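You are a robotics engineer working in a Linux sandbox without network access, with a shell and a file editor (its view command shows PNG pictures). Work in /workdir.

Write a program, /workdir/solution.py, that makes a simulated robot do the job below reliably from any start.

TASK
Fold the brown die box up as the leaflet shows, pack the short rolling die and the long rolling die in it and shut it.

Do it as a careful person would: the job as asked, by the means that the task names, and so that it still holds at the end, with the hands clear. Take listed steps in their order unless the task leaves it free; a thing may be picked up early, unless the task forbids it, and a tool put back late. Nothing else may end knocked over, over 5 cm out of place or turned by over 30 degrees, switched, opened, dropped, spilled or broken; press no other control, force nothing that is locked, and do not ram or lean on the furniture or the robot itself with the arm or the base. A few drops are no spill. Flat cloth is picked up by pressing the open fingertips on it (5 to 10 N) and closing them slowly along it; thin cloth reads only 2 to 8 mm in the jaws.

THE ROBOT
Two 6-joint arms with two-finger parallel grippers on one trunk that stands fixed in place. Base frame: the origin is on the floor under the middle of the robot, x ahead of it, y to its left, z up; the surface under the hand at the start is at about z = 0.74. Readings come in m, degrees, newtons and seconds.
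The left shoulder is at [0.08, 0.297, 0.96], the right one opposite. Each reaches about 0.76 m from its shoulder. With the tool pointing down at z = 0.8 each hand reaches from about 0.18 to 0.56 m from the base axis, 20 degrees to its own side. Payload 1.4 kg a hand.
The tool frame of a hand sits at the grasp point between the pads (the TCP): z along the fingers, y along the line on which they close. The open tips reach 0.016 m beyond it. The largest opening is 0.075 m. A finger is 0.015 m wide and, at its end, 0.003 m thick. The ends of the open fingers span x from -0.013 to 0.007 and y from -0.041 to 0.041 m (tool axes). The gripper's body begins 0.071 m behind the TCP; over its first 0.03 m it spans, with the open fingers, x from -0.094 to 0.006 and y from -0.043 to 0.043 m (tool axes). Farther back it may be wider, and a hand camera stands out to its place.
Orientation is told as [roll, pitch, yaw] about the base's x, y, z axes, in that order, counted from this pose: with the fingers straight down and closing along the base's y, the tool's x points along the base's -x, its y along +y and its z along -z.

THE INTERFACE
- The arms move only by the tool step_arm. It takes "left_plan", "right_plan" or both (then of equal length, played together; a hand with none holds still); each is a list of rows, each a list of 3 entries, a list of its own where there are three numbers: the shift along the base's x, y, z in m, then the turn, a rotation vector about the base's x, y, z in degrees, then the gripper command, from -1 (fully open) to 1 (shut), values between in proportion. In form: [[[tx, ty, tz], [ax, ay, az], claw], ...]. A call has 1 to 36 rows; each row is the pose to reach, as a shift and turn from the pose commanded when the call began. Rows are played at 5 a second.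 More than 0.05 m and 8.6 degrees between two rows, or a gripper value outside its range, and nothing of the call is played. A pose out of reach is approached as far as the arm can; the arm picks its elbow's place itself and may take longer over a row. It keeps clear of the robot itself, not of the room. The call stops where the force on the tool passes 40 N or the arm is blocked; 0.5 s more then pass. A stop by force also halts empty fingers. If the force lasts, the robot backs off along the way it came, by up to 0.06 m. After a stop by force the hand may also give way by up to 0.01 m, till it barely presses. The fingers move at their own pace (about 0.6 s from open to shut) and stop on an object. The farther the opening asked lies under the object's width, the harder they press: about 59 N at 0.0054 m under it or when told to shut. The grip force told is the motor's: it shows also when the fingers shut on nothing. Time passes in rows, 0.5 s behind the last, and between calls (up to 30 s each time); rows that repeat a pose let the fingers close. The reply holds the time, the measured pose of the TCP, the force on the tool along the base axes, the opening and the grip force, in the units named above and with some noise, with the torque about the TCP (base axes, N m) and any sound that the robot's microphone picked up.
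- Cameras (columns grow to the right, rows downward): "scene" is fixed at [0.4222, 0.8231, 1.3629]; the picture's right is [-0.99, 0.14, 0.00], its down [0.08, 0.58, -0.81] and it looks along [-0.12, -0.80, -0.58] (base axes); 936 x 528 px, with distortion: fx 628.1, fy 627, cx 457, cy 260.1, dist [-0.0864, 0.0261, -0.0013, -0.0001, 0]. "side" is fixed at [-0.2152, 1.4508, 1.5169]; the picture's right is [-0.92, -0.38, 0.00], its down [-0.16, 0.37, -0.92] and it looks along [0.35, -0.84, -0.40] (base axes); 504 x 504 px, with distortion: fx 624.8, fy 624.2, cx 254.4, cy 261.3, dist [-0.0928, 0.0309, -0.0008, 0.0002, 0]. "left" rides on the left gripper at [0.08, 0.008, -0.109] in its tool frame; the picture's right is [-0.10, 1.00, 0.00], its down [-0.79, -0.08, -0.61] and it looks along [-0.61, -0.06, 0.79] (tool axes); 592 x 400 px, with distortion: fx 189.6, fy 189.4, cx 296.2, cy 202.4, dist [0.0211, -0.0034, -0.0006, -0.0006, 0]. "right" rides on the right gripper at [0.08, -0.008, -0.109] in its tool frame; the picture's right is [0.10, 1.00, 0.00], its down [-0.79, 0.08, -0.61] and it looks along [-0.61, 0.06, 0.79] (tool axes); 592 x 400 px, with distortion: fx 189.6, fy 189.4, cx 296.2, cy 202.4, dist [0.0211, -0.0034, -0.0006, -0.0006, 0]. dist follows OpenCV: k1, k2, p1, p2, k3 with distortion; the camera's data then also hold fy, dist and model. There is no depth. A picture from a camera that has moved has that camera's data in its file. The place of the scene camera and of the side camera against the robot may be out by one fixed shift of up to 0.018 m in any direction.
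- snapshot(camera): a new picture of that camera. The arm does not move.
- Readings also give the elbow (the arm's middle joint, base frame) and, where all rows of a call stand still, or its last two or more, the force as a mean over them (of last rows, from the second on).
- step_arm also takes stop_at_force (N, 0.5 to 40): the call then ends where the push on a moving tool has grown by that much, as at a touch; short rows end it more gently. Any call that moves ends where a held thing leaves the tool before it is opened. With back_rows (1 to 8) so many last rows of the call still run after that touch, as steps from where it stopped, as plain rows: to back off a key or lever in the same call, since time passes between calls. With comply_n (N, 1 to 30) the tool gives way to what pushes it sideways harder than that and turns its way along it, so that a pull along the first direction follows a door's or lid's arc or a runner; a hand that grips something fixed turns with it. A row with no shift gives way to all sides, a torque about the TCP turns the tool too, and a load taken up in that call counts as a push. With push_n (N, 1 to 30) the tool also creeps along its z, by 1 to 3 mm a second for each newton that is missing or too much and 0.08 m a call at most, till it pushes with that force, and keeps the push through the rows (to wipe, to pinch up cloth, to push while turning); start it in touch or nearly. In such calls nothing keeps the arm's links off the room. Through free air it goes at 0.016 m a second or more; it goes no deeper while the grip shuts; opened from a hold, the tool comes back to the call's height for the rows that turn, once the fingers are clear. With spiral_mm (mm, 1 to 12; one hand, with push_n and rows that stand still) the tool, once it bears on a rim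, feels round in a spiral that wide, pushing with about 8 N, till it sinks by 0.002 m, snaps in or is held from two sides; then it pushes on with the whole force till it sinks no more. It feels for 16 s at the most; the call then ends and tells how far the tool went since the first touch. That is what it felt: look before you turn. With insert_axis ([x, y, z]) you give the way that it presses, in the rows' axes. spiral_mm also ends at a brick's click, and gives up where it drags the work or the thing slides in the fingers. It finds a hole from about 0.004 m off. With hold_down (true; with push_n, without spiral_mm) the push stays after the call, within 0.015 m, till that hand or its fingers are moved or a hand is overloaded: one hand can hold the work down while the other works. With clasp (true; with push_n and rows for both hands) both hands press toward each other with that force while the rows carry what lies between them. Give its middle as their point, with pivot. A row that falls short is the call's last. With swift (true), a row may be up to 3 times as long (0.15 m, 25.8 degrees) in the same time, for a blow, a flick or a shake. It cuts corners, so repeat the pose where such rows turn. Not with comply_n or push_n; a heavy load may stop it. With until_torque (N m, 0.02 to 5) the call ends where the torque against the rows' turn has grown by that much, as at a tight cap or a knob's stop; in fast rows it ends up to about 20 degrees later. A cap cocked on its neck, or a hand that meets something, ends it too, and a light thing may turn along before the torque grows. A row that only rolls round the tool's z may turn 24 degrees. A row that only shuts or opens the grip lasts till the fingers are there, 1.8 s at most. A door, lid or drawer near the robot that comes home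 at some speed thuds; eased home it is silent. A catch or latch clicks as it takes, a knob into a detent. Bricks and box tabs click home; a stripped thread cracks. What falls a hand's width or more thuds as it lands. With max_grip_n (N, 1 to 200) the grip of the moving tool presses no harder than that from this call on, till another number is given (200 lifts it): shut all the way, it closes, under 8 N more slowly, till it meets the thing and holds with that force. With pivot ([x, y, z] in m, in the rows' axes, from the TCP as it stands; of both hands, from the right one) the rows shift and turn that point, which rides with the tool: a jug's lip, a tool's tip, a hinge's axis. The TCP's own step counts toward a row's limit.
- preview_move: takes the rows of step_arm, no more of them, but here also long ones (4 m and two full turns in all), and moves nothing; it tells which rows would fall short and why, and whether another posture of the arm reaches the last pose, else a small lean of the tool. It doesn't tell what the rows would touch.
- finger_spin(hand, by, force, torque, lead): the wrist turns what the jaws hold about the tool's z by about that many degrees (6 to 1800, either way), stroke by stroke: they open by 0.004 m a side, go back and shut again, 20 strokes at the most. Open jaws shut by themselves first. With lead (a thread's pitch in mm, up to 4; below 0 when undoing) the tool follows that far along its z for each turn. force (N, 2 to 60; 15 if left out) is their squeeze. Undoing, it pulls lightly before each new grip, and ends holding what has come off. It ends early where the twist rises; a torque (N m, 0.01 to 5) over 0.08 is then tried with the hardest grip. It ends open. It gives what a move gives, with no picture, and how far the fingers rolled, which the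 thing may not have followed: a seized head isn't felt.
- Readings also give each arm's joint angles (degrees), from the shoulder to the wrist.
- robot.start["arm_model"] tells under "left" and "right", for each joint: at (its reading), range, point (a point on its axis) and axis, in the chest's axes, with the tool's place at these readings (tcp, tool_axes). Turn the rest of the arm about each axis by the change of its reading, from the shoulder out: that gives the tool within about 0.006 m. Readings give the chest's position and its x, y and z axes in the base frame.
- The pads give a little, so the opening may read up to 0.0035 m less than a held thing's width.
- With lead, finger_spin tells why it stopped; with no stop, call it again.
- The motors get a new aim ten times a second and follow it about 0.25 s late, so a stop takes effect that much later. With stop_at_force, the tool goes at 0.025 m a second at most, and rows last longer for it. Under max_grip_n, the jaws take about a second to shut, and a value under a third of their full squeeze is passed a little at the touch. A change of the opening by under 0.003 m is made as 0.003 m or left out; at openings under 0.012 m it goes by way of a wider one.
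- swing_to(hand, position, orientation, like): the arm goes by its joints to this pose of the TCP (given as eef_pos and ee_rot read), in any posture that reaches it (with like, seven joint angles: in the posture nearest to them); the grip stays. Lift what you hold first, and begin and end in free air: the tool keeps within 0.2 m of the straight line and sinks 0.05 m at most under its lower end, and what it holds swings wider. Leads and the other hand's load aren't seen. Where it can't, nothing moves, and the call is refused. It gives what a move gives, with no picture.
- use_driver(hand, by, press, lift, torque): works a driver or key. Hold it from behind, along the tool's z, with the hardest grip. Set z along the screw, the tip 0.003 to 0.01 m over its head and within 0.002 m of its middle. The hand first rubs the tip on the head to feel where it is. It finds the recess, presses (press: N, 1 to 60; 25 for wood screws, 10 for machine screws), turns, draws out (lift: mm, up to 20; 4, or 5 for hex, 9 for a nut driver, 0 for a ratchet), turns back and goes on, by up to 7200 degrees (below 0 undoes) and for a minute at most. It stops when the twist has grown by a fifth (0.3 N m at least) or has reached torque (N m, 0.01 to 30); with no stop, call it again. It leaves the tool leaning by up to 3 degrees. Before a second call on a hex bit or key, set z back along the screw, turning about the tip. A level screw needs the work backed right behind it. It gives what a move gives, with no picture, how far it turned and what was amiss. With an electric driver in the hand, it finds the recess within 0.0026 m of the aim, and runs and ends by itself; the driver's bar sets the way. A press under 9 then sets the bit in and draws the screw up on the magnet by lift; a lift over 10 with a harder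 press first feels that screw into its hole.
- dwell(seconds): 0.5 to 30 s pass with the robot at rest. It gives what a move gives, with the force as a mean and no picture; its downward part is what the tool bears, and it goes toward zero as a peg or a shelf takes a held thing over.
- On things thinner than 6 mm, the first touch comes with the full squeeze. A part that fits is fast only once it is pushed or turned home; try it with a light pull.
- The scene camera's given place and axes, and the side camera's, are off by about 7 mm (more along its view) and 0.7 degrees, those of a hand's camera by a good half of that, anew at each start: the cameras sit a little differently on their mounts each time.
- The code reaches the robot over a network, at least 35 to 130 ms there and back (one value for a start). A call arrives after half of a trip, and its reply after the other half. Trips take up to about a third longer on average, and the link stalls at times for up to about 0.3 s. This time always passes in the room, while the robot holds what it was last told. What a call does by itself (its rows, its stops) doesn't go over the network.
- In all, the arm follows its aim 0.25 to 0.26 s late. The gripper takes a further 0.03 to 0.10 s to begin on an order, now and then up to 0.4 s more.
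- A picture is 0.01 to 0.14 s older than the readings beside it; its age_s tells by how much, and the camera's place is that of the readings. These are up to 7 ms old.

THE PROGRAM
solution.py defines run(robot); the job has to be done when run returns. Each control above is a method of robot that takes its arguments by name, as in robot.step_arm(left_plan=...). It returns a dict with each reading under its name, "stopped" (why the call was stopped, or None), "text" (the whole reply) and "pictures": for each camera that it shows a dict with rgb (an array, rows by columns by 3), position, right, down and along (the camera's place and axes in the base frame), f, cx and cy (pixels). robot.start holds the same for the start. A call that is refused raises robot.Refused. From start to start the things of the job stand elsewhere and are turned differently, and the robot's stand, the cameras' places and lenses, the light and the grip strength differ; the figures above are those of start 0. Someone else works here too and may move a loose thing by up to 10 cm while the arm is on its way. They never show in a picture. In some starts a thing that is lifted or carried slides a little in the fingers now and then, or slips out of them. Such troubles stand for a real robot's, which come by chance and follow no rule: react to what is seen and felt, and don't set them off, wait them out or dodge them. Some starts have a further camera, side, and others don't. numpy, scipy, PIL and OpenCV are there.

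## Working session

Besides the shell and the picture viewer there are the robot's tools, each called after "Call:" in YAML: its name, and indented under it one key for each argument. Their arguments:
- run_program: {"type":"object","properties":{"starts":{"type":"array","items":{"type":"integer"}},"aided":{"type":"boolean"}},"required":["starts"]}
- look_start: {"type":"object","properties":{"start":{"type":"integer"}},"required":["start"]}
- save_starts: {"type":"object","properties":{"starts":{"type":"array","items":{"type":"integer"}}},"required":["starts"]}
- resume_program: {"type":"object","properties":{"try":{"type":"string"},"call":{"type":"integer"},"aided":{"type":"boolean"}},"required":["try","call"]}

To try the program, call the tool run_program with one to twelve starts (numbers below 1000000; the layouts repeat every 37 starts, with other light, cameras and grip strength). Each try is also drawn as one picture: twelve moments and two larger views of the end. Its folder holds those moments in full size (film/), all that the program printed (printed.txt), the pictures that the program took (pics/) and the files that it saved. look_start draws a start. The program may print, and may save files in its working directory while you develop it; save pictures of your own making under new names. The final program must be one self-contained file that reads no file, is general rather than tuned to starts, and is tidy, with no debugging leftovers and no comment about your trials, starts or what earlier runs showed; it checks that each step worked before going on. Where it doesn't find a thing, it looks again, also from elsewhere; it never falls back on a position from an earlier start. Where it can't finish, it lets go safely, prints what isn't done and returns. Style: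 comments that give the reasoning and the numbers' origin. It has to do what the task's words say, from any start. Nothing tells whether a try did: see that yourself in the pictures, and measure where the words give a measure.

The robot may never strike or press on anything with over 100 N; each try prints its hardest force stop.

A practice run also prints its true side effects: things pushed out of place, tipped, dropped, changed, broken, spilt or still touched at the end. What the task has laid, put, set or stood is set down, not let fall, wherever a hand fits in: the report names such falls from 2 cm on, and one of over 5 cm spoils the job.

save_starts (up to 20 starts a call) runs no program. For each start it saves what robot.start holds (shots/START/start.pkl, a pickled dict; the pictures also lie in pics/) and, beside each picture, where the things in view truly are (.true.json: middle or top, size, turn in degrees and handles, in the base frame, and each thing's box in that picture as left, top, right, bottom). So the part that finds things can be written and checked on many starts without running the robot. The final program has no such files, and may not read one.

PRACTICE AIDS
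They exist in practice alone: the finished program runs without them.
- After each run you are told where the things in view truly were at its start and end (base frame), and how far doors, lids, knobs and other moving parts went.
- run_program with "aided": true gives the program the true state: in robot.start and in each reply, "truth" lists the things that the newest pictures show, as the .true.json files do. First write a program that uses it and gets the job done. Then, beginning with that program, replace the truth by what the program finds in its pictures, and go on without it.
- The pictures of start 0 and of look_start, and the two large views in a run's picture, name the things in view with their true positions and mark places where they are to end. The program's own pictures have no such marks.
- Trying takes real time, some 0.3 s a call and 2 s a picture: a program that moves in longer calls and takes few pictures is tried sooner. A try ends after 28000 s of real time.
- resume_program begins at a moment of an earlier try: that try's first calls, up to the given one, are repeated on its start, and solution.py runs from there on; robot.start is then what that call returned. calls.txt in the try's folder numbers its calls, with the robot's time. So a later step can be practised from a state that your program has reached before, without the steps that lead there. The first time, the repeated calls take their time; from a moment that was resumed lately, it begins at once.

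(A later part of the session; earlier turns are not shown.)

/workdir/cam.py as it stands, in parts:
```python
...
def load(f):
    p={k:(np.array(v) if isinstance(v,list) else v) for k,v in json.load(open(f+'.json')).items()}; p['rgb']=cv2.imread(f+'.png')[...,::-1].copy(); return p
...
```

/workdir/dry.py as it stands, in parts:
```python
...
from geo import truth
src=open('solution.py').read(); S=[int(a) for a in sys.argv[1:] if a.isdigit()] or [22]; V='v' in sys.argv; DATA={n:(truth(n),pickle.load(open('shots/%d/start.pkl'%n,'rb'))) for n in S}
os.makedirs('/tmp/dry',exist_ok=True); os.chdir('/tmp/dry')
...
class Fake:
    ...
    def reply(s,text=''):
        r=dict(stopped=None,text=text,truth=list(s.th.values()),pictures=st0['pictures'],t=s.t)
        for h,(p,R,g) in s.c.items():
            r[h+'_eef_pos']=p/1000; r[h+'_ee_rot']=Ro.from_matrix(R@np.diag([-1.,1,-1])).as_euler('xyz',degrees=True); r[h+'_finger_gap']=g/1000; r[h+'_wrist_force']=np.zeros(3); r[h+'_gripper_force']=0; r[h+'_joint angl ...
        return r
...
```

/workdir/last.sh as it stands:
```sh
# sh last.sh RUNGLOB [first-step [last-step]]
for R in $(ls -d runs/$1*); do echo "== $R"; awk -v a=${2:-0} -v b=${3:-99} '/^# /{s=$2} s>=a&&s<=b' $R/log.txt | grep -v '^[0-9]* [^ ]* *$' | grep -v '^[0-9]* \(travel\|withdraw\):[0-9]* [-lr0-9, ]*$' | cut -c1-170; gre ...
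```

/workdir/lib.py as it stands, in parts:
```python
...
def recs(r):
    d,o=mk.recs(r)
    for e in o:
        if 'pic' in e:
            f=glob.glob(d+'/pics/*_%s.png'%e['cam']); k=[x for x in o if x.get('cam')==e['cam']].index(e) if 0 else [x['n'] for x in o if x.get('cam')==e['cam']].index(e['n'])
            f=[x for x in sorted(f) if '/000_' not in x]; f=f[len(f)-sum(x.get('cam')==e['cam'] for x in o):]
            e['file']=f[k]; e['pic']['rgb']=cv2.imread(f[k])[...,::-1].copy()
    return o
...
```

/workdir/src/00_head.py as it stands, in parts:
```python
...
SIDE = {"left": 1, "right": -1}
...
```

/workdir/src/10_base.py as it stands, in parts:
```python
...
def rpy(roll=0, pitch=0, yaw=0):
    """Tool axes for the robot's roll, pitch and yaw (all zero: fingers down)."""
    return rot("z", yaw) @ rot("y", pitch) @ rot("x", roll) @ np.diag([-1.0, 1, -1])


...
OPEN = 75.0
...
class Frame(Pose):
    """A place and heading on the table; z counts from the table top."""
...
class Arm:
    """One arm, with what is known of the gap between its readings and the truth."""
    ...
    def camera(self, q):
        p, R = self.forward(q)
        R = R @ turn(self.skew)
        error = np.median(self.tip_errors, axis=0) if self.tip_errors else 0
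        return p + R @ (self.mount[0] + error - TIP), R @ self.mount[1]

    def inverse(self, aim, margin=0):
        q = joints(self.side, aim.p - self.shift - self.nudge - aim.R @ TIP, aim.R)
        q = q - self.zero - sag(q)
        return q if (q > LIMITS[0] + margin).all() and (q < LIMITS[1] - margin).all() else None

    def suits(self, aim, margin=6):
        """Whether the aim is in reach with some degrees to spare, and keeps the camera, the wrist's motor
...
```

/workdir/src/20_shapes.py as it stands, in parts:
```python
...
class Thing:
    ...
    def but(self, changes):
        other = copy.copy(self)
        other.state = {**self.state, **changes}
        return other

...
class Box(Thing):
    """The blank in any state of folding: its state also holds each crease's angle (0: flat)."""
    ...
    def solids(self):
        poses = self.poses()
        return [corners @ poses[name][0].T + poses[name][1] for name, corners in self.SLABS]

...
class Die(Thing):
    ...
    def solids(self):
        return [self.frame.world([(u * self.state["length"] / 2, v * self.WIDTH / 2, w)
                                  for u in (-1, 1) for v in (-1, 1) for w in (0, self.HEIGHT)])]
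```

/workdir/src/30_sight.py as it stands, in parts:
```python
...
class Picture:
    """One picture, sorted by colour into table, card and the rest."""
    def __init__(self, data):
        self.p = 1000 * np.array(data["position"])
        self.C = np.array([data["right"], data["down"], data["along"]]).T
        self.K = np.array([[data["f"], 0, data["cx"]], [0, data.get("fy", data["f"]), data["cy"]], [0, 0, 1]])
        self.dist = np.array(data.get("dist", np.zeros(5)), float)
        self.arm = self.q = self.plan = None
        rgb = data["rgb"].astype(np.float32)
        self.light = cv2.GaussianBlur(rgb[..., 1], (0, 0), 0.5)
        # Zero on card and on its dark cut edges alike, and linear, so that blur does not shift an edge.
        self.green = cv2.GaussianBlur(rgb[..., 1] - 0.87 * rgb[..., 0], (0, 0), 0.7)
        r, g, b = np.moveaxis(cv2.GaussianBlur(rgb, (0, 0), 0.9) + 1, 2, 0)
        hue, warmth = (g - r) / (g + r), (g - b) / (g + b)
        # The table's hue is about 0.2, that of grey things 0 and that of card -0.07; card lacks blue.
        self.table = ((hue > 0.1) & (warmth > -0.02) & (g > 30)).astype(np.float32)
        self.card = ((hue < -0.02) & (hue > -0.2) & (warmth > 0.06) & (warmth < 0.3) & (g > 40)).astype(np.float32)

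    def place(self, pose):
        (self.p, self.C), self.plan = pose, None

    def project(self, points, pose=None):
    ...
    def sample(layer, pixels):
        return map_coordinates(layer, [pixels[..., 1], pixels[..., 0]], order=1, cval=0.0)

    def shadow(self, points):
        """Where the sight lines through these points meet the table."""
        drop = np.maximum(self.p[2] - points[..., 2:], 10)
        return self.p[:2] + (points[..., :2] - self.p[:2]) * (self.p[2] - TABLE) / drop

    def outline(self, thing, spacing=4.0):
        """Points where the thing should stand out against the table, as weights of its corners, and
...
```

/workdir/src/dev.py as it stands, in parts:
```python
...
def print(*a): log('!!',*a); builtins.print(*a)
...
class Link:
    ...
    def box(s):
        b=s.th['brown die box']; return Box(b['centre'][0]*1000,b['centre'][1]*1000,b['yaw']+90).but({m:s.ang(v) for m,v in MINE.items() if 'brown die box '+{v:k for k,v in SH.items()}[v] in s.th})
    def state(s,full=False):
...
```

```bash
cd /workdir; for s in 13 18 24 31 9 6; do sh last.sh 047_start$s 7 8; done
```

```text
== runs/047_start13
# 7 crease the inner wall t=369
   look 467/24* T+5 l[0,0,-3] r[0,1,2]
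175 press:1 l3,-7,14 @=391,-8,1,90,0
177 fold_up:25 l3,-7,13 
178 fold_up:27 r-1,1,4 T=41 I=16
180 fold_up:30 l2,-6,13 T=20 I=5
   look 324/18 I-5 r[0,0,3]
184 fold_up:35 r-4,0,-2 T=107 I=14
186 fold_up:39 T=62 I=5
   look 454/22* I-5 r[1,1,2]
# 8 raise and lock the front wall t=426
   look 421/22* I-5
   look 388/35 y+4 I-5
198 press:1 l-1,-4,7 
199 clamp:3 g2.1 T=57
200 raise_front:23 g2.1 F=60 T=46 I=1 the right forearm leant on something, up to 6 N
201 raise_front:25  the right forearm leant on something, up to 5 N
202 raise_front:26 F=31 T=55 I=3
203 raise_front:28 Lf=95 Rf=94 F=88 T=53
204 raise_front:45 r-1,-3,-11 Ls=89 Rs=89 Lf=90 Rf=90 T=83 I=70 row 23 (right hand): the held thing left the tool
205 raise_front:45 l0,-4,7 r0,-2,-12 
206 raise_front:48 g8.4 F=90 T=69 I=111
208 raise_front:51 I=107
!! Could not raise and lock the front wall: the tabs have not clicked home.
# 8 raise and lock the front wall t=493
   look 365/24 T+12 I-11 r[0,0,2]
   look 385/27 y+3 T+12 I-11
224 press:1 l-2,-3,6 
225 raise_front:28 Ls=84 Rs=84 F=87 T=55 I=57
226 raise_front:28 g71.1 Lf=93 Rf=93 F=89
227 raise_front:45 r-4,-3,-13 g32.5 Ls=88 Rs=88 Lf=89 Rf=89 T=69 I=85
228 raise_front:48 g8.8 T=72 I=108
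230 raise_front:51 T=81 I=98 heard: click, click
== runs/047_start18
# 7 crease the inner wall t=349
   look 353/17  r[0,2,4]
158 press:1 l1,-5,11 @=391,-6,1,90,0
160 fold_up:25 l2,-5,11 
161 fold_up:27 r-2,13,-2 
163 fold_up:30 l2,-6,12 
   look 247/7* T+5 r[0,1,5]
167 fold_up:25 l3,-5,11 r-1,-4,2 
168 fold_up:27 r-1,-5,2 T=37 I=15
170 fold_up:30 l2,-6,12 T=18 I=1
   look 251/20*  r[0,1,4]
173 fold_up:34 r4,-2,-1 
174 fold_up:35 T=112 I=11
175 fold_up:37 T=114 I=9
176 fold_up:39 T=65 I=1
177 release:4 @=391,-8,1,90,0
   look 365/14* y+3 r[1,1,5]
# 8 raise and lock the front wall t=423
   look 344/10 y+4 r[0,1,4]
   look 341/13 y+4
188 press:1 l-1,-3,4 
189 clamp:3 g2.2 T=59
190 raise_front:23 g2.2 F=56 T=54 I=-2
192 raise_front:26 F=29 T=62 I=0
193 raise_front:28 g70.8 Lf=94 Rf=94 F=86 T=58
194 raise_front:45 r1,0,-6 Ls=90 Rs=90 Lf=92 Rf=92 F=90 T=98 I=49
195 raise_front:48 r2,4,0 g8.4 Ls=88 Rs=88 Lf=90 Rf=90 T=70 I=111
197 raise_front:51 I=109
!! Could not raise and lock the front wall: the tabs have not clicked home.
# 8 raise and lock the front wall t=489
   look 368/8 y+3 T+14 I-12 r[0,1,4]
   look 279/21 y+4 T+14 I-12
211 press:1 l0,-4,4 
212 raise_front:28 Ls=84 Rs=84 Lf=92 Rf=92 F=88 T=54 I=55
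213 raise_front:28 Lf=94 Rf=94 F=90
214 raise_front:45 r-3,-2,-12 g33.0 Ls=88 Rs=87 Lf=89 Rf=89 F=88 T=69 I=84
215 raise_front:48 r-4,11,-1 g21.8 T=78 I=88 row 10 (right hand): the held thing left the tool
216 raise_front:48 l-1,-6,4 r-2,4,-1 g8.7 F=90 T=69 I=111
218 raise_front:51 I=108
!! STOP the tabs have not clicked home
== runs/047_start24
# 7 crease the inner wall t=304
   look 473/32* y-5 T+5 l[1,0,-3]
139 press:1 l2,-6,11 @=393,-6,1,90,0
141 fold_up:25 l3,-6,11 r-3,-4,0 
142 fold_up:27 r-3,2,4 T=24 I=38
143 fold_up:29 I=40
144 fold_up:30 l2,-6,11 T=10 I=20
   look 298/35 y-3 T+17 I-20 r[0,1,4]
148 fold_up:35 T=74 I=55
150 fold_up:39 T=41 I=30
   look 495/31* y-3 T+26 I-30 r[-1,1,4] l[1,0,-3]
# 8 raise and lock the front wall t=362
   look 384/40 T+24 I-30 r[0,1,3]
   look 366/27* T+24 I-30
162 press:1 l-1,-4,6 
163 clamp:3 r-3,0,-4 g2.2 T=38 I=27
164 raise_front:23 r-3,-5,1 g2.2 F=58 T=31 I=20 the right forearm leant on something, up to 11 N
165 raise_front:25  the right forearm leant on something, up to 10 N
166 raise_front:26 F=30 T=39 I=26 the left forearm leant on something, up to 9 N
167 raise_front:28 g70.8 Lf=92 Rf=92 F=89 T=36
168 raise_front:45 Ls=85 Rs=85 T=42 I=100
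169 raise_front:48 r-4,17,17 g33.6 Lf=89 Rf=89 T=52 I=94 row 1 (right hand): the held thing left the tool
170 raise_front:48 l1,-6,6 r1,4,-3 g9.0 Ls=88 Rs=88 T=72 I=108
172 raise_front:51 Ls=83 Rs=82 F=51 T=42 I=61
!! Could not raise and lock the front wall: the tabs have not clicked home.
# 8 raise and lock the front wall t=430
   look 300/16* T-32 I+35 Ls+6 Rs+7
   look 371/19 T-32 I+35
188 press:1 l1,-4,7 
189 raise_front:28 Lf=94 Rf=95 F=91
190 raise_front:45 r-6,-2,-11 Ls=87 Rs=87 Lf=89 Rf=89 F=88 T=53 I=97 the right forearm leant on something, up to 5 N row 23 (right hand): the held thing left the tool
191 raise_front:45 l1,-6,7 r-4,-2,-13 
192 raise_front:48 r-6,2,-4 g22.1 T=61 I=104 @=391,-14,1,89,0 row 9 (right hand): the held thing left the tool
193 raise_front:48 l-1,-6,6 r-4,-4,-5 g8.4 F=90 T=65 I=115
195 raise_front:51 Ls=83 Rs=82 Rf=87 F=52 T=41 I=65
!! Could not raise and lock the front wall: the tabs have not clicked home.
196 free:8 r2,-3,-4 
197 rise:1 r2,-3,-4 
# 8 raise and lock the front wall t=480
   look 308/13** T-24 I+31 Ls+6 Rs+7
   look 366/25 T-24 I+31
211 press:1 l0,-5,7 
212 raise_front:28 Lf=92 Rf=93 F=90
213 raise_front:28 g70.6 Lf=94 Rf=95
214 raise_front:45 r-4,-2,-13 Ls=87 Rs=87 Lf=89 Rf=89 F=88 T=51 I=100 the right forearm leant on something, up to 7 N
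215 raise_front:48 r-5,11,-5 g21.3 T=57 I=108 @=391,-12,1,89,0 row 9 (right hand): the held thing left the tool
216 raise_front:48 l0,-5,6 r-3,4,-4 g8.4 F=90 T=64 I=116
218 raise_front:51 Ls=83 Rs=82 Rf=87 F=52 T=41 I=67
!! STOP the tabs have not clicked home
== runs/047_start31
# 7 crease the inner wall t=380
   look 418/19* Ls+5 l[-1,0,-4] r[0,0,2]
183 press:1 l3,-5,12 @=391,-6,1,90,0
185 fold_up:25 l3,-4,12 
186 fold_up:27 T=38 I=15
188 fold_up:30 l3,-5,12 T=19 I=4
   look 311/16 Ls+5 r[-1,0,4]
192 fold_up:35 r-4,1,-4 T=108 I=13
194 fold_up:39 T=62 I=4
   look 467/13* Ls+5 r[0,0,4] l[-1,0,-3]
# 8 raise and lock the front wall t=437
   look 413/8 Ls+5 r[-1,-1,3]
   look 368/15 
206 press:1 l-1,-2,6 
207 clamp:3 g2.1 T=56 I=6
208 raise_front:23 g2.1 F=59 T=48 I=1 the right forearm leant on something, up to 7 N
209 raise_front:25  the right forearm leant on something, up to 6 N
210 raise_front:26 F=31 T=59 I=3 the left forearm leant on something, up to 4 N
211 raise_front:28 g70.9 Lf=96 Rf=92 F=87 T=54
212 raise_front:45 r-1,2,20 Ls=92 Rs=90 Lf=102 Rf=97 F=91 T=83 I=28
213 raise_front:48 r-1,4,10 g8.5 Ls=88 Rs=88 Lf=90 Rf=90 T=70 I=110
215 raise_front:51 I=108
!! Could not raise and lock the front wall: the tabs have not clicked home.
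# 8 raise and lock the front wall t=504
   look 449/14 T+13 I-12 r[-1,0,3]
   look 395/16 T+13 I-12
229 press:1 l0,-2,6 
230 raise_front:28 Ls=85 Rs=84 Lf=98 F=84 T=50 I=54
231 raise_front:28 g71.1 Lf=94 Rf=94 F=90
232 raise_front:45 r-3,-1,-13 g33.0 Ls=87 Rs=87 Lf=89 Rf=89 F=88 T=68 I=85
233 raise_front:48 r-2,4,-2 g8.5 F=90 T=70 I=110 @=391,-8,0,90,0
!! STOP the tabs have not clicked home
== runs/047_start9
# 7 crease the inner wall t=341
   look 462/50 y-5
154 press:1 l3,-5,11 
156 fold_up:25 l3,-5,10 r-2,-4,2 @=389,1,1,90,0
157 fold_up:27 r-2,-5,2 T=35 I=16
159 fold_up:30 l3,-5,11 T=17 I=5
   look 326/34 y-4 I-5 r[-1,0,4]
163 fold_up:35 r-4,1,-2 T=110 I=14
164 fold_up:37 T=112 I=12
165 fold_up:39 T=64 I=5
   look 504/44* y-4 I-5 r[0,0,4]
# 8 raise and lock the front wall t=398
   look 406/28* y-3 I-5 r[0,0,3]
   look 373/38 x+3 y-4 I-5 l[0,-2,2]
176 hold_tray:7 l-4,1,-3 
177 press:1 l-1,-2,5 
178 clamp:3 g2.2 T=56 I=7
179 raise_front:23 r-2,-4,-1 g2.2 F=57 T=50 I=2 the right forearm leant on something, up to 8 N
180 raise_front:25  the right forearm leant on something, up to 8 N
181 raise_front:26 F=30 T=60 I=4 the left forearm leant on something, up to 6 N
182 raise_front:28 g70.8 Lf=96 Rf=96 F=88 T=55
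183 raise_front:45 r-1,0,-5 Ls=91 Rs=91 Lf=92 Rf=92 F=90 T=99 I=50
184 raise_front:48 r-1,4,3 g8.4 Ls=88 Rs=88 Lf=90 Rf=90 T=74 I=107
186 raise_front:51 T=81 I=98 heard: click, click
== runs/047_start6
# 7 crease the inner wall t=381
   look 154/5* y-4 l[-1,1,-4]
171 press:1 l0,-6,12 @=390,-7,1,90,0
173 fold_up:25 l1,-6,12 
174 fold_up:27 T=36 I=16
176 fold_up:30 l0,-7,13 T=17 I=5
   look 102/2 I-5 r[0,0,3]
180 fold_up:35 r-3,-1,-4 T=104 I=14
181 fold_up:37 T=106
182 fold_up:39 T=60 I=5
   look 243/1* T+5 I-5 r[1,-1,4] l[-1,0,-3]
# 8 raise and lock the front wall t=439
   look 151/3 I-5
   look 201/1* I-5
194 press:1 l-2,-3,5 
195 clamp:3 r-4,2,-1 g2.0 T=55 I=7
196 raise_front:23 r-2,-5,-1 g2.0 F=53 T=53 I=3 the right forearm leant on something, up to 7 N
197 raise_front:25  the right forearm leant on something, up to 7 N
198 raise_front:26 F=27 T=61 the left forearm leant on something, up to 5 N
199 raise_front:28 Lf=95 Rf=90 F=86 T=54
200 raise_front:45 r-1,0,-4 Ls=91 Rs=91 Lf=92 Rf=92 F=90 T=99 I=48
201 raise_front:48 r0,5,7 g8.6 Ls=88 Rs=88 Lf=90 Rf=90 T=75 I=105
203 raise_front:51 T=80 I=99 heard: click, click
```

```bash
cd /workdir; for s in 13 9 6; do sh last.sh 047_start$s 9 18; done
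```

```text
== runs/047_start13
# 9 fold in the back ears t=526
   look 239/18 
234 clamp:3 g8.8 I=100
235 clamp_front:8 g8.4 
238 carry:3 g8.4 @=405,-1,1,103,0
   look 317/16 y+3
243 fold_ear:15 Rs=90 Rb=142
244 fold_ear:15 Rb=151
246 fold_ear:17 Rb=87
248 fold_ear:15 Lb=140
249 fold_ear:15 Lb=149 @=407,-2,0,103,0
251 fold_ear:17 Lb=88
   look 305/21 
# 10 raise the back wall t=599
255 carry:3 r-4,-1,-2 g8.4 @=387,-3,1,95,0
   look 254/19 y+5 l[1,-1,3]
259 raise_back:10 g8.4 @=387,-4,6,95,6
260 raise_back:11 Lid=4
261 raise_back:12 l0,-4,10 g8.8 Lb=90 Rb=90 B=90 Lid=30 @=388,-5,0,95,0
263 raise_back:18 Lb=88 Rb=87 B=48 Lid=28
   look 150/6** y+3 l[0,-1,3]
# 11 fold the left wing t=636
267 carry:3 g8.4 @=454,-3,1,103,0
   look 280/42 B-5 Lid+7
273 clamp:3 g2.1 Lid=32 Lw=32 @=455,1,1,102,1
274 fold_wing:18 l3,0,-4 g2.1 B=36 Lid=10 Lw=150 Fl=-12 @=453,-1,1,104,0
276 fold_wing:21 Lid=20 Lw=90 Fl=-1 @=454,1,1,104,0
   look 257/34** B+6 Lid+16
# 12 fold the right wing t=677
279 carry:3 g8.4 @=411,9,1,137,0
   look 293/7*** y+3
284 clamp:3 l-4,1,-3 g2.1 Rw=33 @=409,10,1,138,0
285 fold_wing:18 g2.1 Lid=6 Rw=153 Fl=-13 @=409,12,1,136,1
287 fold_wing:21 Lid=15 Rw=91 Fl=-1
   look 303/15 y+3 Lid+5
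# 13 fold the flap t=714
290 carry:3 g8.4 @=389,-7,1,99,0
291 travel:2 B=39
   look 251/52 y+4 Fl+7
294 clamp:3 g2.1 Lid=18 Fl=5
295 fold_flap:15 g2.1 Lid=16 Fl=108
297 fold_flap:19 Lid=20 Fl=62
   look 311/28* y+4 B-30
# 14 stand the lid up t=741
300 carry:3 g8.8 @=391,-4,0,95,0
301 travel:2 B=11
   look 150/6* y+6 Lid+5 l[0,0,2]
304 raise_back:15 l2,-9,10 Rb=89 B=81 Lid=24 @=395,-17,0,95,0
305 raise_back:17 B=83
306 raise_back:18 Rb=87 B=38 @=395,-15,0,95,0
   look 164/10* x-3 y+7 l[0,1,3]
# 15 pack the short die t=774
310 carry:3 r-4,0,-3 g8.8 @=388,3,0,91,0
311 release:7 I=98
   die short -4,+7 -1 L61
316 clamp:3 g27.6 short=346,429,0,-4,1
317 pick:20 g27.6 short=350,430,30,-4,1
318 travel:2 g27.6 short=364,17,84,-1,2
   look 318/29 x+3
321 pack:15 g27.6 short=368,26,9,1,1
322 lay:3 g27.6 short=367,28,3,1,1
323 lay:4 g28.0 
324 lay:5 Lb=84 B=34
# 16 pack the long die t=810
   die long  -1,-2 +0 L75
330 clamp:3 r-4,1,-3 g27.6 
331 pick:20 g27.6 long=342,-415,30,0,1
332 travel:2 g27.6 long=405,-11,83,1,1
   look 203/3* y+3
335 pack:15 g27.6 long=403,-14,10,1,2
336 lay:3 r-4,-1,-1 g27.6 long=401,-16,4,1,2
337 lay:4 r-4,-1,-1 g28.0 
338 lay:5 Lid=22 @=389,-1,0,90,0 long=401,-17,3,0,0
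# 17 shut the lid t=837
   look 254/18 Fl+5
346 shut:33 l-1,-4,2 B=72 Lid=34
347 shut:34 Lb=89 Rb=89 B=83 Lid=44
348 shut:35 B=88 Lid=48
349 shut:37 B=90 Lid=55
353 shut:40 r-2,-4,-1 Fl=64
354 shut:42 l-1,-4,1 Fl=76
355 shut:42 l0,-5,1 r-2,-1,-4 Fl=90
356 shut:42 l0,-5,1 r-2,0,-4 
357 shut:42 l0,-5,1 r-2,0,-4 
358 shut:42 l0,-5,1 Fl=97
359 shut:42 l0,-5,1 
360 shut:42 l0,-5,1 
361 shut:42 l0,-5,1 Fl=105
362 shut:42 l0,-5,1 Fl=107
363 shut:42 l0,-5,1 
364 shut:44 l0,-2,8 short=367,26,3,0,0
365 shut:44 l0,-2,9 Fl=109
366 shut:44 l0,-4,7 Fl=111
367 shut:44 l-1,-6,2 Lid=68 Fl=115
368 shut:44 l0,-5,3 Lid=73 Fl=112
369 shut:47 B=87 Lid=81 Fl=95
370 shut:50 l-1,-1,-5 Lid=91 Fl=89
371 shut:50 l-2,0,-6 
372 shut:50 l-2,0,-6 
373 shut:50 Ls=90 Lid=94 Fl=86
   look 518/3*  r[0,0,2]
# 18 clear the hands t=908
END [] Ls=90 Rs=90 Lf=90 Rf=90 Lb=90 Rb=90 F=90 T=81 I=98 B=88 Lid=95 Lw=89 Rw=91 Fl=85 @=389,-2,0,89,0 short=367,26,3,0,0 long=402,-18,3,0,0
== runs/047_start9
# 9 fold in the back ears t=450
   look 310/19 x+4 y-4
190 clamp:3 g8.6 
191 clamp_front:8 g8.6 
194 carry:3 g8.4 @=401,3,0,104,0
   look 283/18 y-5
199 fold_ear:15 Rs=90 Rb=147
200 fold_ear:15 Rb=152
202 fold_ear:17 Rb=90
204 fold_ear:15 Lb=144
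205 fold_ear:15 g17.5 Ls=90 Lb=155
206 fold_ear:16 Lb=152
207 fold_ear:17 Lb=89
   look 295/14 y-6
# 10 raise the back wall t=522
211 carry:3 g8.6 @=386,5,0,94,0
   look 228/14 x+3 l[0,-1,2]
215 raise_back:10 g8.6 @=386,4,6,95,6
216 raise_back:11 Lid=4
217 raise_back:12 l-2,4,9 r0,-8,-1 g8.6 T=83 B=31 Lid=110 Fl=-13 @=389,-1,0,94,0
218 raise_back:17 @=390,-3,0,94,0
219 raise_back:18 B=15 Lid=63 Fl=-1
   look 203/7**  l[0,0,3]
!! Could not raise the back wall: the back wall stands at only 13 degrees.
223 free:8 @=390,-1,0,94,0
226 release:7 I=96 @=389,1,0,94,0
# 10 raise the back wall t=571
   look 177/26 x+4 y-4
232 clamp:3 r-3,-2,-4 g8.6 @=389,-1,1,94,0
233 clamp_front:8 g8.6 
234 carry:3 r-5,-2,-1 g8.6 @=383,1,1,95,0
   look 61/3* 
238 raise_back:15 l-1,-5,6 B=90 Lid=32
240 raise_back:18 B=47 Lid=55
   look 91/6** 
# 11 fold the left wing t=611
244 carry:3 g8.6 @=456,2,0,102,0
245 travel:2  left hand out of reach, approached as far as the arm can: row 35 (row 35: the arm would meet the other arm; short by 0.011 m and 4 the left forearm leant on
!! Could not fold the left wing: left hand out of reach, approached as far as the arm can.
!! While backing off: the left hand does not reach [353.  95. 979.]
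246 rise:1 l-2,-4,3 
248 release:7 r-19,-13,-30 @=452,-1,0,101,0
249 rise:1 r-17,-11,-34 
# 11 fold the left wing t=633
   look 171/13 x+5 y-3
255 clamp:3 g8.6 
256 clamp_front:8 g8.6 
257 carry:3 g8.6 @=450,3,1,102,0
258 travel:2  left hand out of reach, approached as far as the arm can: row 28 (row 28: the arm would meet the other arm; short by 0.008 m and 3
!! STOP left hand out of reach, approached as far as the arm can
== runs/047_start6
# 9 fold in the back ears t=492
   look 142/0 
207 clamp:3 g8.6 
208 clamp_front:8 g8.6 
211 carry:3 g8.6 @=399,-1,1,104,1
   look 96/0* 
216 fold_ear:15 Rb=145
217 fold_ear:15 Rs=90 Rb=153
219 fold_ear:17 Rb=90
221 fold_ear:15 Ls=90 Lb=143 @=401,-2,1,105,0
222 fold_ear:15 Lb=151
224 fold_ear:17 Lb=89
   look 96/2*** 
# 10 raise the back wall t=565
228 carry:3 r-4,-2,-2 g8.6 @=385,0,0,95,0
   look 158/8*  l[0,-1,4]
232 raise_back:10 l-5,-3,-1 g8.6 @=385,-2,6,95,6
233 raise_back:11 Lid=4
234 raise_back:12 l0,5,10 r-1,-9,-2 g8.6 T=82 B=33 Lid=108 Fl=-11 @=389,-8,0,94,0
236 raise_back:18 B=15 Lid=62 Fl=-1
   look 190/14** x-7 y+8
!! Could not raise the back wall: the back wall stands at only 16 degrees.
243 release:7 I=97 @=389,-4,0,94,0
# 10 raise the back wall t=616
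   look 196/2 x+3
249 clamp:3 g8.6 Lid=60 @=389,-7,1,94,0
250 clamp_front:8 g8.6 
251 carry:3 g8.6 @=385,0,1,96,1
   look 80/12 
255 raise_back:15 l2,-5,8 B=90 Lid=32 @=387,-4,0,96,0
257 raise_back:18 B=49 Lid=53
   look 52/8** Lid-33
!! STOP the box is not seen clearly
```

```bash
cd /workdir; python3 - <<'E'
from lib import *
o=recs('047_start6'); print([(e['n'],e['cam']) for e in o if 'pic' in e][-22:])
E
cat lib.py | head -50
```

```text
[(186, 'scene'), (188, 'right'), (189, 'scene'), (191, 'left'), (192, 'scene'), (205, 'right'), (206, 'scene'), (213, 'left'), (214, 'scene'), (226, 'left'), (227, 'scene'), (230, 'left'), (231, 'scene'), (238, 'left'), (239, 'scene'), (247, 'right'), (248, 'scene'), (253, 'left'), (254, 'scene'), (259, 'left'), (260, 'scene'), (261, 'scene')]
import glob,pickle,sys
exec(''.join(open(f).read()+'\n' for f in sorted(glob.glob('/workdir/src/[0-9]*.py'))))
SH={'left side':'Ls','right side':'Rs','left front ear':'Lf','right front ear':'Rf','left back ear':'Lb','right back ear':'Rb','front wall':'F','wall top':'T','inner wall':'I','back wall':'B','lid':'Lid','left lid wing':'Lw','right lid wing':'Rw','lid flap':'Fl'}
MINE={k:k.replace('lid ','').replace(' wall','').replace('wall ','') for k in SH}
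import mk
def recs(r):
    d,o=mk.recs(r)
    for e in o:
        if 'pic' in e:
            f=glob.glob(d+'/pics/*_%s.png'%e['cam']); k=[x for x in o if x.get('cam')==e['cam']].index(e) if 0 else [x['n'] for x in o if x.get('cam')==e['cam']].index(e['n'])
            f=[x for x in sorted(f) if '/000_' not in x]; f=f[len(f)-sum(x.get('cam')==e['cam'] for x in o):]
            e['file']=f[k]; e['pic']['rgb']=cv2.imread(f[k])[...,::-1].copy()
    return o
def truebox(th):
    b=th['brown die box']; B=Box(b['centre'][0]*1000,b['centre'][1]*1000,b['yaw']+90)
    return B.but({m:th['brown die box '+k]['now'] for k,m in MINE.items() if 'brown die box '+k in th})
def draw(data,P,thing,S=2,reach=2):
    im=cv2.resize(data['rgb'][...,::-1].copy(),None,fx=S,fy=S,interpolation=cv2.INTER_CUBIC)
    w,_=P.outline(thing)
    for x in P.project(w@np.vstack(thing.solids())): cv2.circle(im,tuple(((x+.5)*S-.5).round().astype(int).tolist()),1,(0,0,255),-1)
    for x in P.edges(thing,reach)[2]: cv2.circle(im,tuple(((x+.5)*S-.5).round().astype(int).tolist()),1,(255,255,0),-1)
    return im
```

```bash
cd /workdir; cat > cls.py <<'E'
"""python3 cls.py RUN n1 n2 : picture beside its colour classes"""
from lib import *
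o=recs(sys.argv[1]); ims=[]
for e in o:
    if str(e['n']) in sys.argv[2:] and 'pic' in e:
        P=Picture(e['pic']); im=e['pic']['rgb'][...,::-1]; c=np.dstack([0*P.card,P.table*160,P.card*255]).astype(np.uint8)
        if e['cam']=='scene': im,c=im[60:460,180:772],c[60:460,180:772]
        ims.append(np.hstack([im,c]))
cv2.imwrite('v/a.png',np.vstack(ims))
E
python3 cls.py 047_start6 259 260
```

```text
(no output)
```

View /workdir/v/a.png

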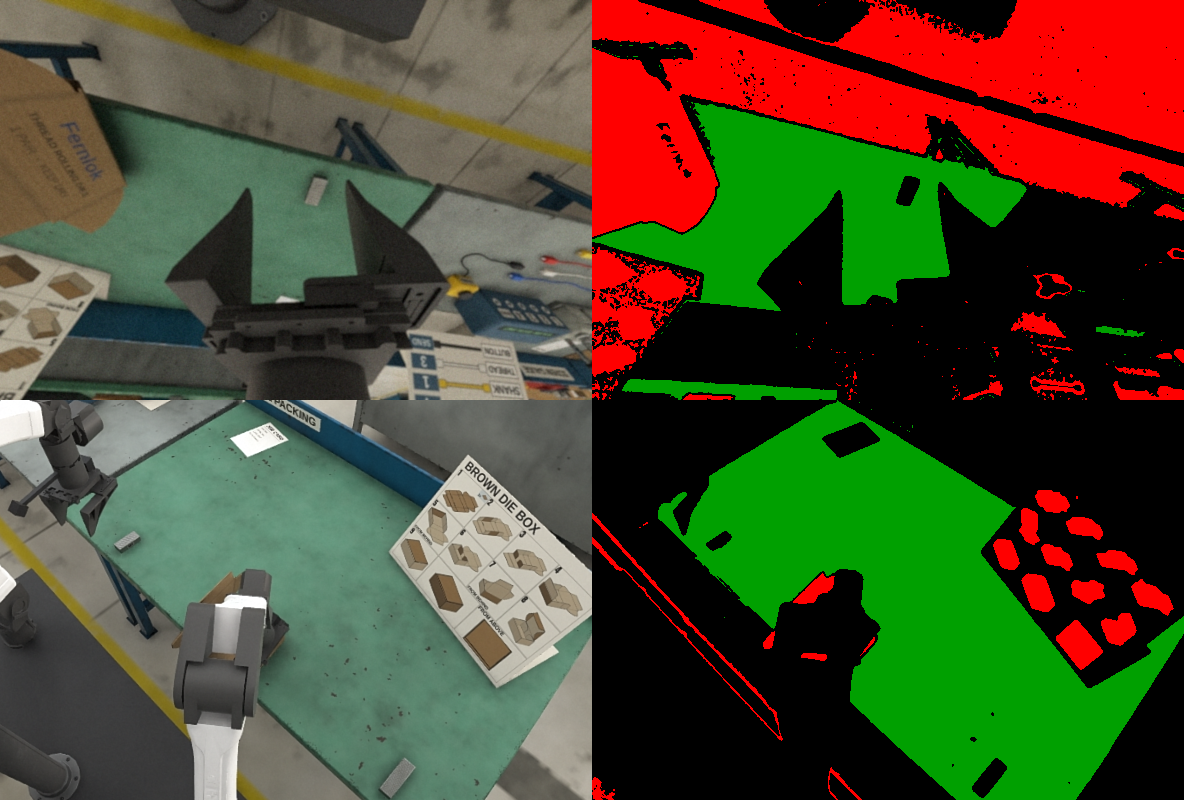

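```bash
cd /workdir; python3 - <<'E'
from lib import *
out=[]
for s in range(37):
    st=pickle.load(open('shots/%d/start.pkl'%s,'rb')); p=st['pictures']
    out.append('%d:%s%s'%(s,(1000*np.array(p['scene']['position'])).round().astype(int).tolist(),'S' if 'side' in p else ''))
print(' '.join(out).replace(', ',','))
E
cat dry.py
```

```text
0:[422,823,1363]S 1:[-143,-638,1919]S 2:[1045,-534,1417]S 3:[-449,-687,1662]S 4:[-88,-998,1693]S 5:[58,-863,1374]S 6:[99,-381,1668]S 7:[333,720,1367]S 8:[73,-872,1359]S 9:[247,661,1396]S 10:[1194,-376,1472]S 11:[-3,-406,1678]S 12:[638,708,1563]S 13:[-11,1250,1815]S 14:[311,769,1751]S 15:[1033,-113,1519]S 16:[1089,344,1513]S 17:[1118,-7,1934]S 18:[63,396,1640]S 19:[132,-428,1661]S 20:[48,-551,1667]S 21:[994,-85,1520]S 22:[200,968,1562]S 23:[243,-649,1667]S 24:[220,1088,1654]S 25:[989,182,1605]S 26:[457,670,1613]S 27:[-29,621,1992]S 28:[-21,-455,1559]S 29:[976,-386,1469]S 30:[368,1111,1552]S 31:[711,605,1546]S 32:[74,-865,1414]S 33:[233,-521,1608]S 34:[574,-779,1471]S 35:[226,626,1582]S 36:[432,747,1579]S
"""dry run of solution.py on an ideal robot: reach, row limits, arm-to-arm clearance"""
import numpy as np,pickle,os,sys,copy
from geo import truth
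src=open('solution.py').read(); S=[int(a) for a in sys.argv[1:] if a.isdigit()] or [22]; V='v' in sys.argv; DATA={n:(truth(n),pickle.load(open('shots/%d/start.pkl'%n,'rb'))) for n in S}
os.makedirs('/tmp/dry',exist_ok=True); os.chdir('/tmp/dry')
G={'__name__':'sol'}; exec(compile(src,'solution.py','exec'),G)
from scipy.spatial.transform import Rotation as Ro
def seg(a,b,r,n): return [(*(np.array(a)+t*(np.array(b)-a)),r) for t in np.linspace(0,1,n)]
def hand(gap):
    s=seg([-44,0,-166],[-44,0,-110],33,4)+seg([80,0,-109],[80,0,-109],22,1)+seg([0,0,-140],[70,0,-115],8,5)
    for x in (-79,-55,-33,-9): s+=seg([x,-30,-86],[x,30,-86],17,4)
    for f in (-1,1):
        for d,x0,t in ((3,-9,3),(12,-17,5),(25,-28,7),(38,-38,10),(50,-49,14),(65,-65,19)): s+=seg([2-t/4,f*(gap+t)/2,16-d],[x0,f*(gap+t)/2,16-d],t/2+1,2+d//10)
    return np.array(s)
def spheres(side,p,R,gap):
    q=G['joints'](side,p,R); pts,ax=G['chain'](side,q)[:2]; h=hand(gap); h[:,:3]=h[:,:3]@R.T+p
    return np.vstack([h,seg(pts[1],pts[2],38,8),seg(pts[2],pts[3],35,9),seg(pts[3],pts[4],36,4),seg(pts[4],pts[4]+68*ax[4],32,4)]),q
def body(S): S=np.vstack([S[:-25],S[-17:]]); return min((np.hypot(S[:,0]+60,S[:,1])-S[:,3]-45).min(),(np.hypot(np.maximum(S[:,0]-160,0),np.maximum(S[:,2]-855,0))-S[:,3]-15).min())
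def part(k,n): return 'wrist' if k<4 else 'cam' if k<10 else 'body' if k<26 else 'finger' if k<n-25 else 'upper' if k<n-17 else 'fore' if k<n-8 else 'link' if k<n-4 else 'motor'
class Fake:
    class Refused(Exception): pass
    def __init__(s):
        s.th=copy.deepcopy(th0); s.t=0; s.c={h:[np.array(st0[h+'_eef_pos'])*1000,G['rpy'](*st0[h+'_ee_rot']),75] for h in('left','right')}
        if G['STATE']:
            n,s.th,arms,_,_=pickle.loads(G['STATE'])
            for d in pickle.loads(arms)['arms']: s.c[d['name']]=[*d['command'][:2],max(d['aim'][2],0)]
        s.start=s.reply()
    def setbox(s,f): s.th['brown die box']={**s.th['brown die box'],'centre':[f.p[0]/1000,f.p[1]/1000,.741],'yaw':f.yaw-90}
    def reply(s,text=''):
        r=dict(stopped=None,text=text,truth=list(s.th.values()),pictures=st0['pictures'],t=s.t)
        for h,(p,R,g) in s.c.items():
            r[h+'_eef_pos']=p/1000; r[h+'_ee_rot']=Ro.from_matrix(R@np.diag([-1.,1,-1])).as_euler('xyz',degrees=True); r[h+'_finger_gap']=g/1000; r[h+'_wrist_force']=np.zeros(3); r[h+'_gripper_force']=0; r[h+'_joint angles']=[0]*7
        return r
    def step_arm(s,**k):
        c0=dict(s.c); plans={h:k[h+'_plan'] for h in s.c if h+'_plan' in k}; cl=1e9; mg=1e9; low=1e9
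        for i in range(len(list(plans.values())[0])):
            for h,pl in plans.items():
                t,a,g=pl[i]; n=[c0[h][0]+np.array(t)*1000,G['turn'](a)@c0[h][1],37.5*(1-g)]
                if np.linalg.norm(n[0]-s.c[h][0])>50 or np.linalg.norm(G['rotvec'](n[1]@s.c[h][1].T))>8.6: print('ROW TOO LONG',i,h,np.linalg.norm(n[0]-s.c[h][0]),np.linalg.norm(G['rotvec'](n[1]@s.c[h][1].T)))
                s.c[h]=n
            (A,qa),(B,qb)=spheres(1,*s.c['left']),spheres(-1,*s.c['right'])
            D=np.linalg.norm(A[:,None,:3]-B[None,:,:3],axis=2)-A[:,None,3]-B[None,:,3]
            if D.min()<cl: cl=D.min(); who='/'.join(part(k,len(A)) for k in np.unravel_index(D.argmin(),D.shape))+'@%d'%i
            for S in A,B:
                d=body(S)
                if d<cl: cl=d; who='BODY'
            for h,q in(('left',qa),('right',qb)):
                if h in plans: mg=min(mg,(q-G['LIMITS'][0]).min(),(G['LIMITS'][1]-q).min())
        s.t+=.2*(i+1)+.6; return s.reply('clear %d margin %d %s T%d'%(cl,mg,who,s.t))
    def dwell(s,seconds): s.t+=seconds; return s.reply()
    def snapshot(s,camera): return s.reply()
    def patch(s,G,L,j):
        H,P=G['Handling'],G['Preparing']
        H.look=lambda *a,**k:0; P.follow=lambda *a:0; H.check_grip=staticmethod(lambda *a:0); G['Robot'].strive=lambda s,*m,**k:(s.move(*[(x[0],x[1]._replace(force=x[1].force+3*x[2])) for x in m],step=6),[0,0])[1]
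        ex=G['expect']; G['expect']=lambda c,m: ex(c or 'reach' not in str(m),m)
        def survey(s,views):
            ps=[G['Picture'](st0['pictures'][c]) for c in('left','right','scene')]
            if s.box is None: s.box=G['Box'](*(L.box().state[k] for k in('x','y','yaw')))
            s.eyes.take=lambda arm=None: ps[2]; s.eyes.sight=lambda *a: True; s.eyes.calibrate=lambda: s.box; s.find_blank=lambda: (s.withdraw(*s.arms),ps)[1]
            try: G['_survey'](s,views)
            except G['Trouble'] as e:
                if 'clearly' not in str(e): raise
            for p in ps: p.dies=lambda: [G['Die'](t['centre'][0]*1000,t['centre'][1]*1000,t['yaw'],64 if 'short' in n else 80) for n,t in L.th.items() if 'rolling' in n]
            return ps
        P.survey=survey
        rel=H.release
        def release(s):
            if s.holder is not None and s.holder.aim.force[2]>-15: s.holder.gap=3
            rel(s)
        H.release=release
import re
for n in S:
    th0,st0=DATA[n]; G={'__name__':'sol'}; exec(compile(src,'solution.py','exec'),G); G['FAILS']=0
    G['run'](Fake()); o=[]; T=''
    for l in open('log.txt'):
        m=re.search(r'clear (-?\d+) margin (-?\d+) (\S+) (T\d+)',l)
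        if m: T=m[4]
        if m and(V or int(m[1])<22 or int(m[2])<3): o.append(' '.join(l.split()[:2])+' c%s m%s %s'%m.groups()[:3])
        elif l[:2]=='!!' or 'place' in l and len(S)>1: o.append(l.strip()[l.find('place') if 'place' in l else 0:])
    print(n,T,' | '.join(o))
```

```bash
cd /workdir; cat > vis.py <<'E'
from lib import *
st=pickle.load(open('shots/6/start.pkl','rb'))
def gm(c):
    m=np.median([pickle.load(open('shots/%d/start.pkl'%s,'rb'))['pictures'][c]['rgb'].mean(2) for s in range(0,37,3)],axis=0)
    return cv2.dilate(((m<75)&(np.arange(400)[:,None]>175)).astype(np.uint8),np.ones((9,9))).astype(np.float32)
M={c:gm(c) for c in SIDE}; A={c:Arm(c,st) for c in SIDE}
def info(c,aim,box,names,edge=290):
    a=A[c]; q=a.inverse(aim)
    if q is None or not a.suits(aim): return None
    P=Picture(st['pictures'][c]); P.place(a.camera(q)); w,al=P.outline(box); X=w@np.vstack(box.solids()); px=P.project(X); sh=P.shadow(X)
    ok=(px>6).all(1)&(px<[586,394]).all(1)&(P.sample(M[c],px)<.5)&(sh[:,0]>edge)&(sh[:,0]<640)&(abs(sh[:,1])<600)
    t=P.project(X+.01*al)-px; n=t[:,::-1]*[-1,1]/np.linalg.norm(t,axis=1)[:,None]
    names=['x','y','yaw']+names
    J=np.stack([((P.project(w@np.vstack(box.but({k:box.state[k]+.01}).solids()))-px)*n).sum(1)[ok]*100 for k in names],1)
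    return int(ok.sum()),np.sqrt(np.diag(np.linalg.inv(J.T@J/4+1e-3*np.eye(len(names))))).round(1).tolist()
TRAY={'left side':89,'right side':89,'front':90,'top':84,'inner':96,**{'%s %s ear'%(a,b):90 for a in SIDE for b in('front','back')}}
E
cat > t.py <<'E'
from vis import *
B=Box(390,0,95).but(TRAY); f=Frame(390,0,5)
S=[{'back':15,'lid':62},{'back':48,'lid':28},{'back':48,'lid':55},{'back':38,'lid':20,'flap':62,'left wing':90,'right wing':90}]
res=[]
for x,y,z,r,p,yw in itertools.product((-80,-30,20),(230,280),(160,210,250),(-20,-35,-50),(-20,0,15),(-40,0)):
    aim=f.aim((x,y,z),rpy(r,p,yw),OPEN); o=[info('left',aim,B.but(s),['back','lid']) for s in S]
    if o[0]: res.append((min(k[0] for k in o),max(max(k[1][3:]) for k in o),(x,y,z,r,p,yw),[k[0] for k in o]))
for r in sorted(res)[::-1][:14]: print(r)
print([info('left',A['left'].rest,B.but(s),['back','lid']) for s in S])
E
python3 t.py
```

```text
(157, 1.9, (-30, 230, 250, -35, 0, 0), [196, 215, 157, 233])
(148, 2.1, (20, 280, 210, -35, 0, 0), [200, 156, 148, 206])
(145, 2.0, (-80, 230, 250, -35, 0, 0), [195, 206, 145, 230])
(144, 1.9, (-30, 280, 250, -20, 0, 0), [182, 189, 144, 224])
(143, 1.7, (-30, 280, 250, -20, -20, 0), [189, 194, 143, 227])
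(142, 2.1, (-30, 230, 250, -20, 0, 0), [208, 215, 142, 203])
(142, 2.1, (-30, 230, 250, -50, 0, 0), [217, 190, 142, 226])
(142, 1.6, (-30, 230, 250, -20, -20, 0), [196, 203, 142, 198])
(138, 2.2, (20, 230, 210, -50, 0, 0), [198, 147, 138, 211])
(137, 2.2, (-80, 230, 250, -50, 0, 0), [202, 188, 137, 221])
(137, 1.8, (-80, 230, 250, -20, -20, 0), [195, 194, 137, 191])
(136, 2.8, (20, 280, 250, -20, -20, -40), [192, 142, 136, 221])
(136, 2.1, (-30, 230, 250, -20, -20, -40), [203, 187, 136, 218])
(136, 2.0, (-80, 230, 250, -20, 0, 0), [192, 191, 136, 183])
[(161, [0.6, 1.0, 0.2, 1.1, 1.2]), (89, [0.7, 0.5, 0.4, 1.0, 1.5]), (79, [0.8, 0.5, 0.6, 1.2, 2.6]), (161, [0.5, 1.2, 0.4, 1.0, 1.2])]
```

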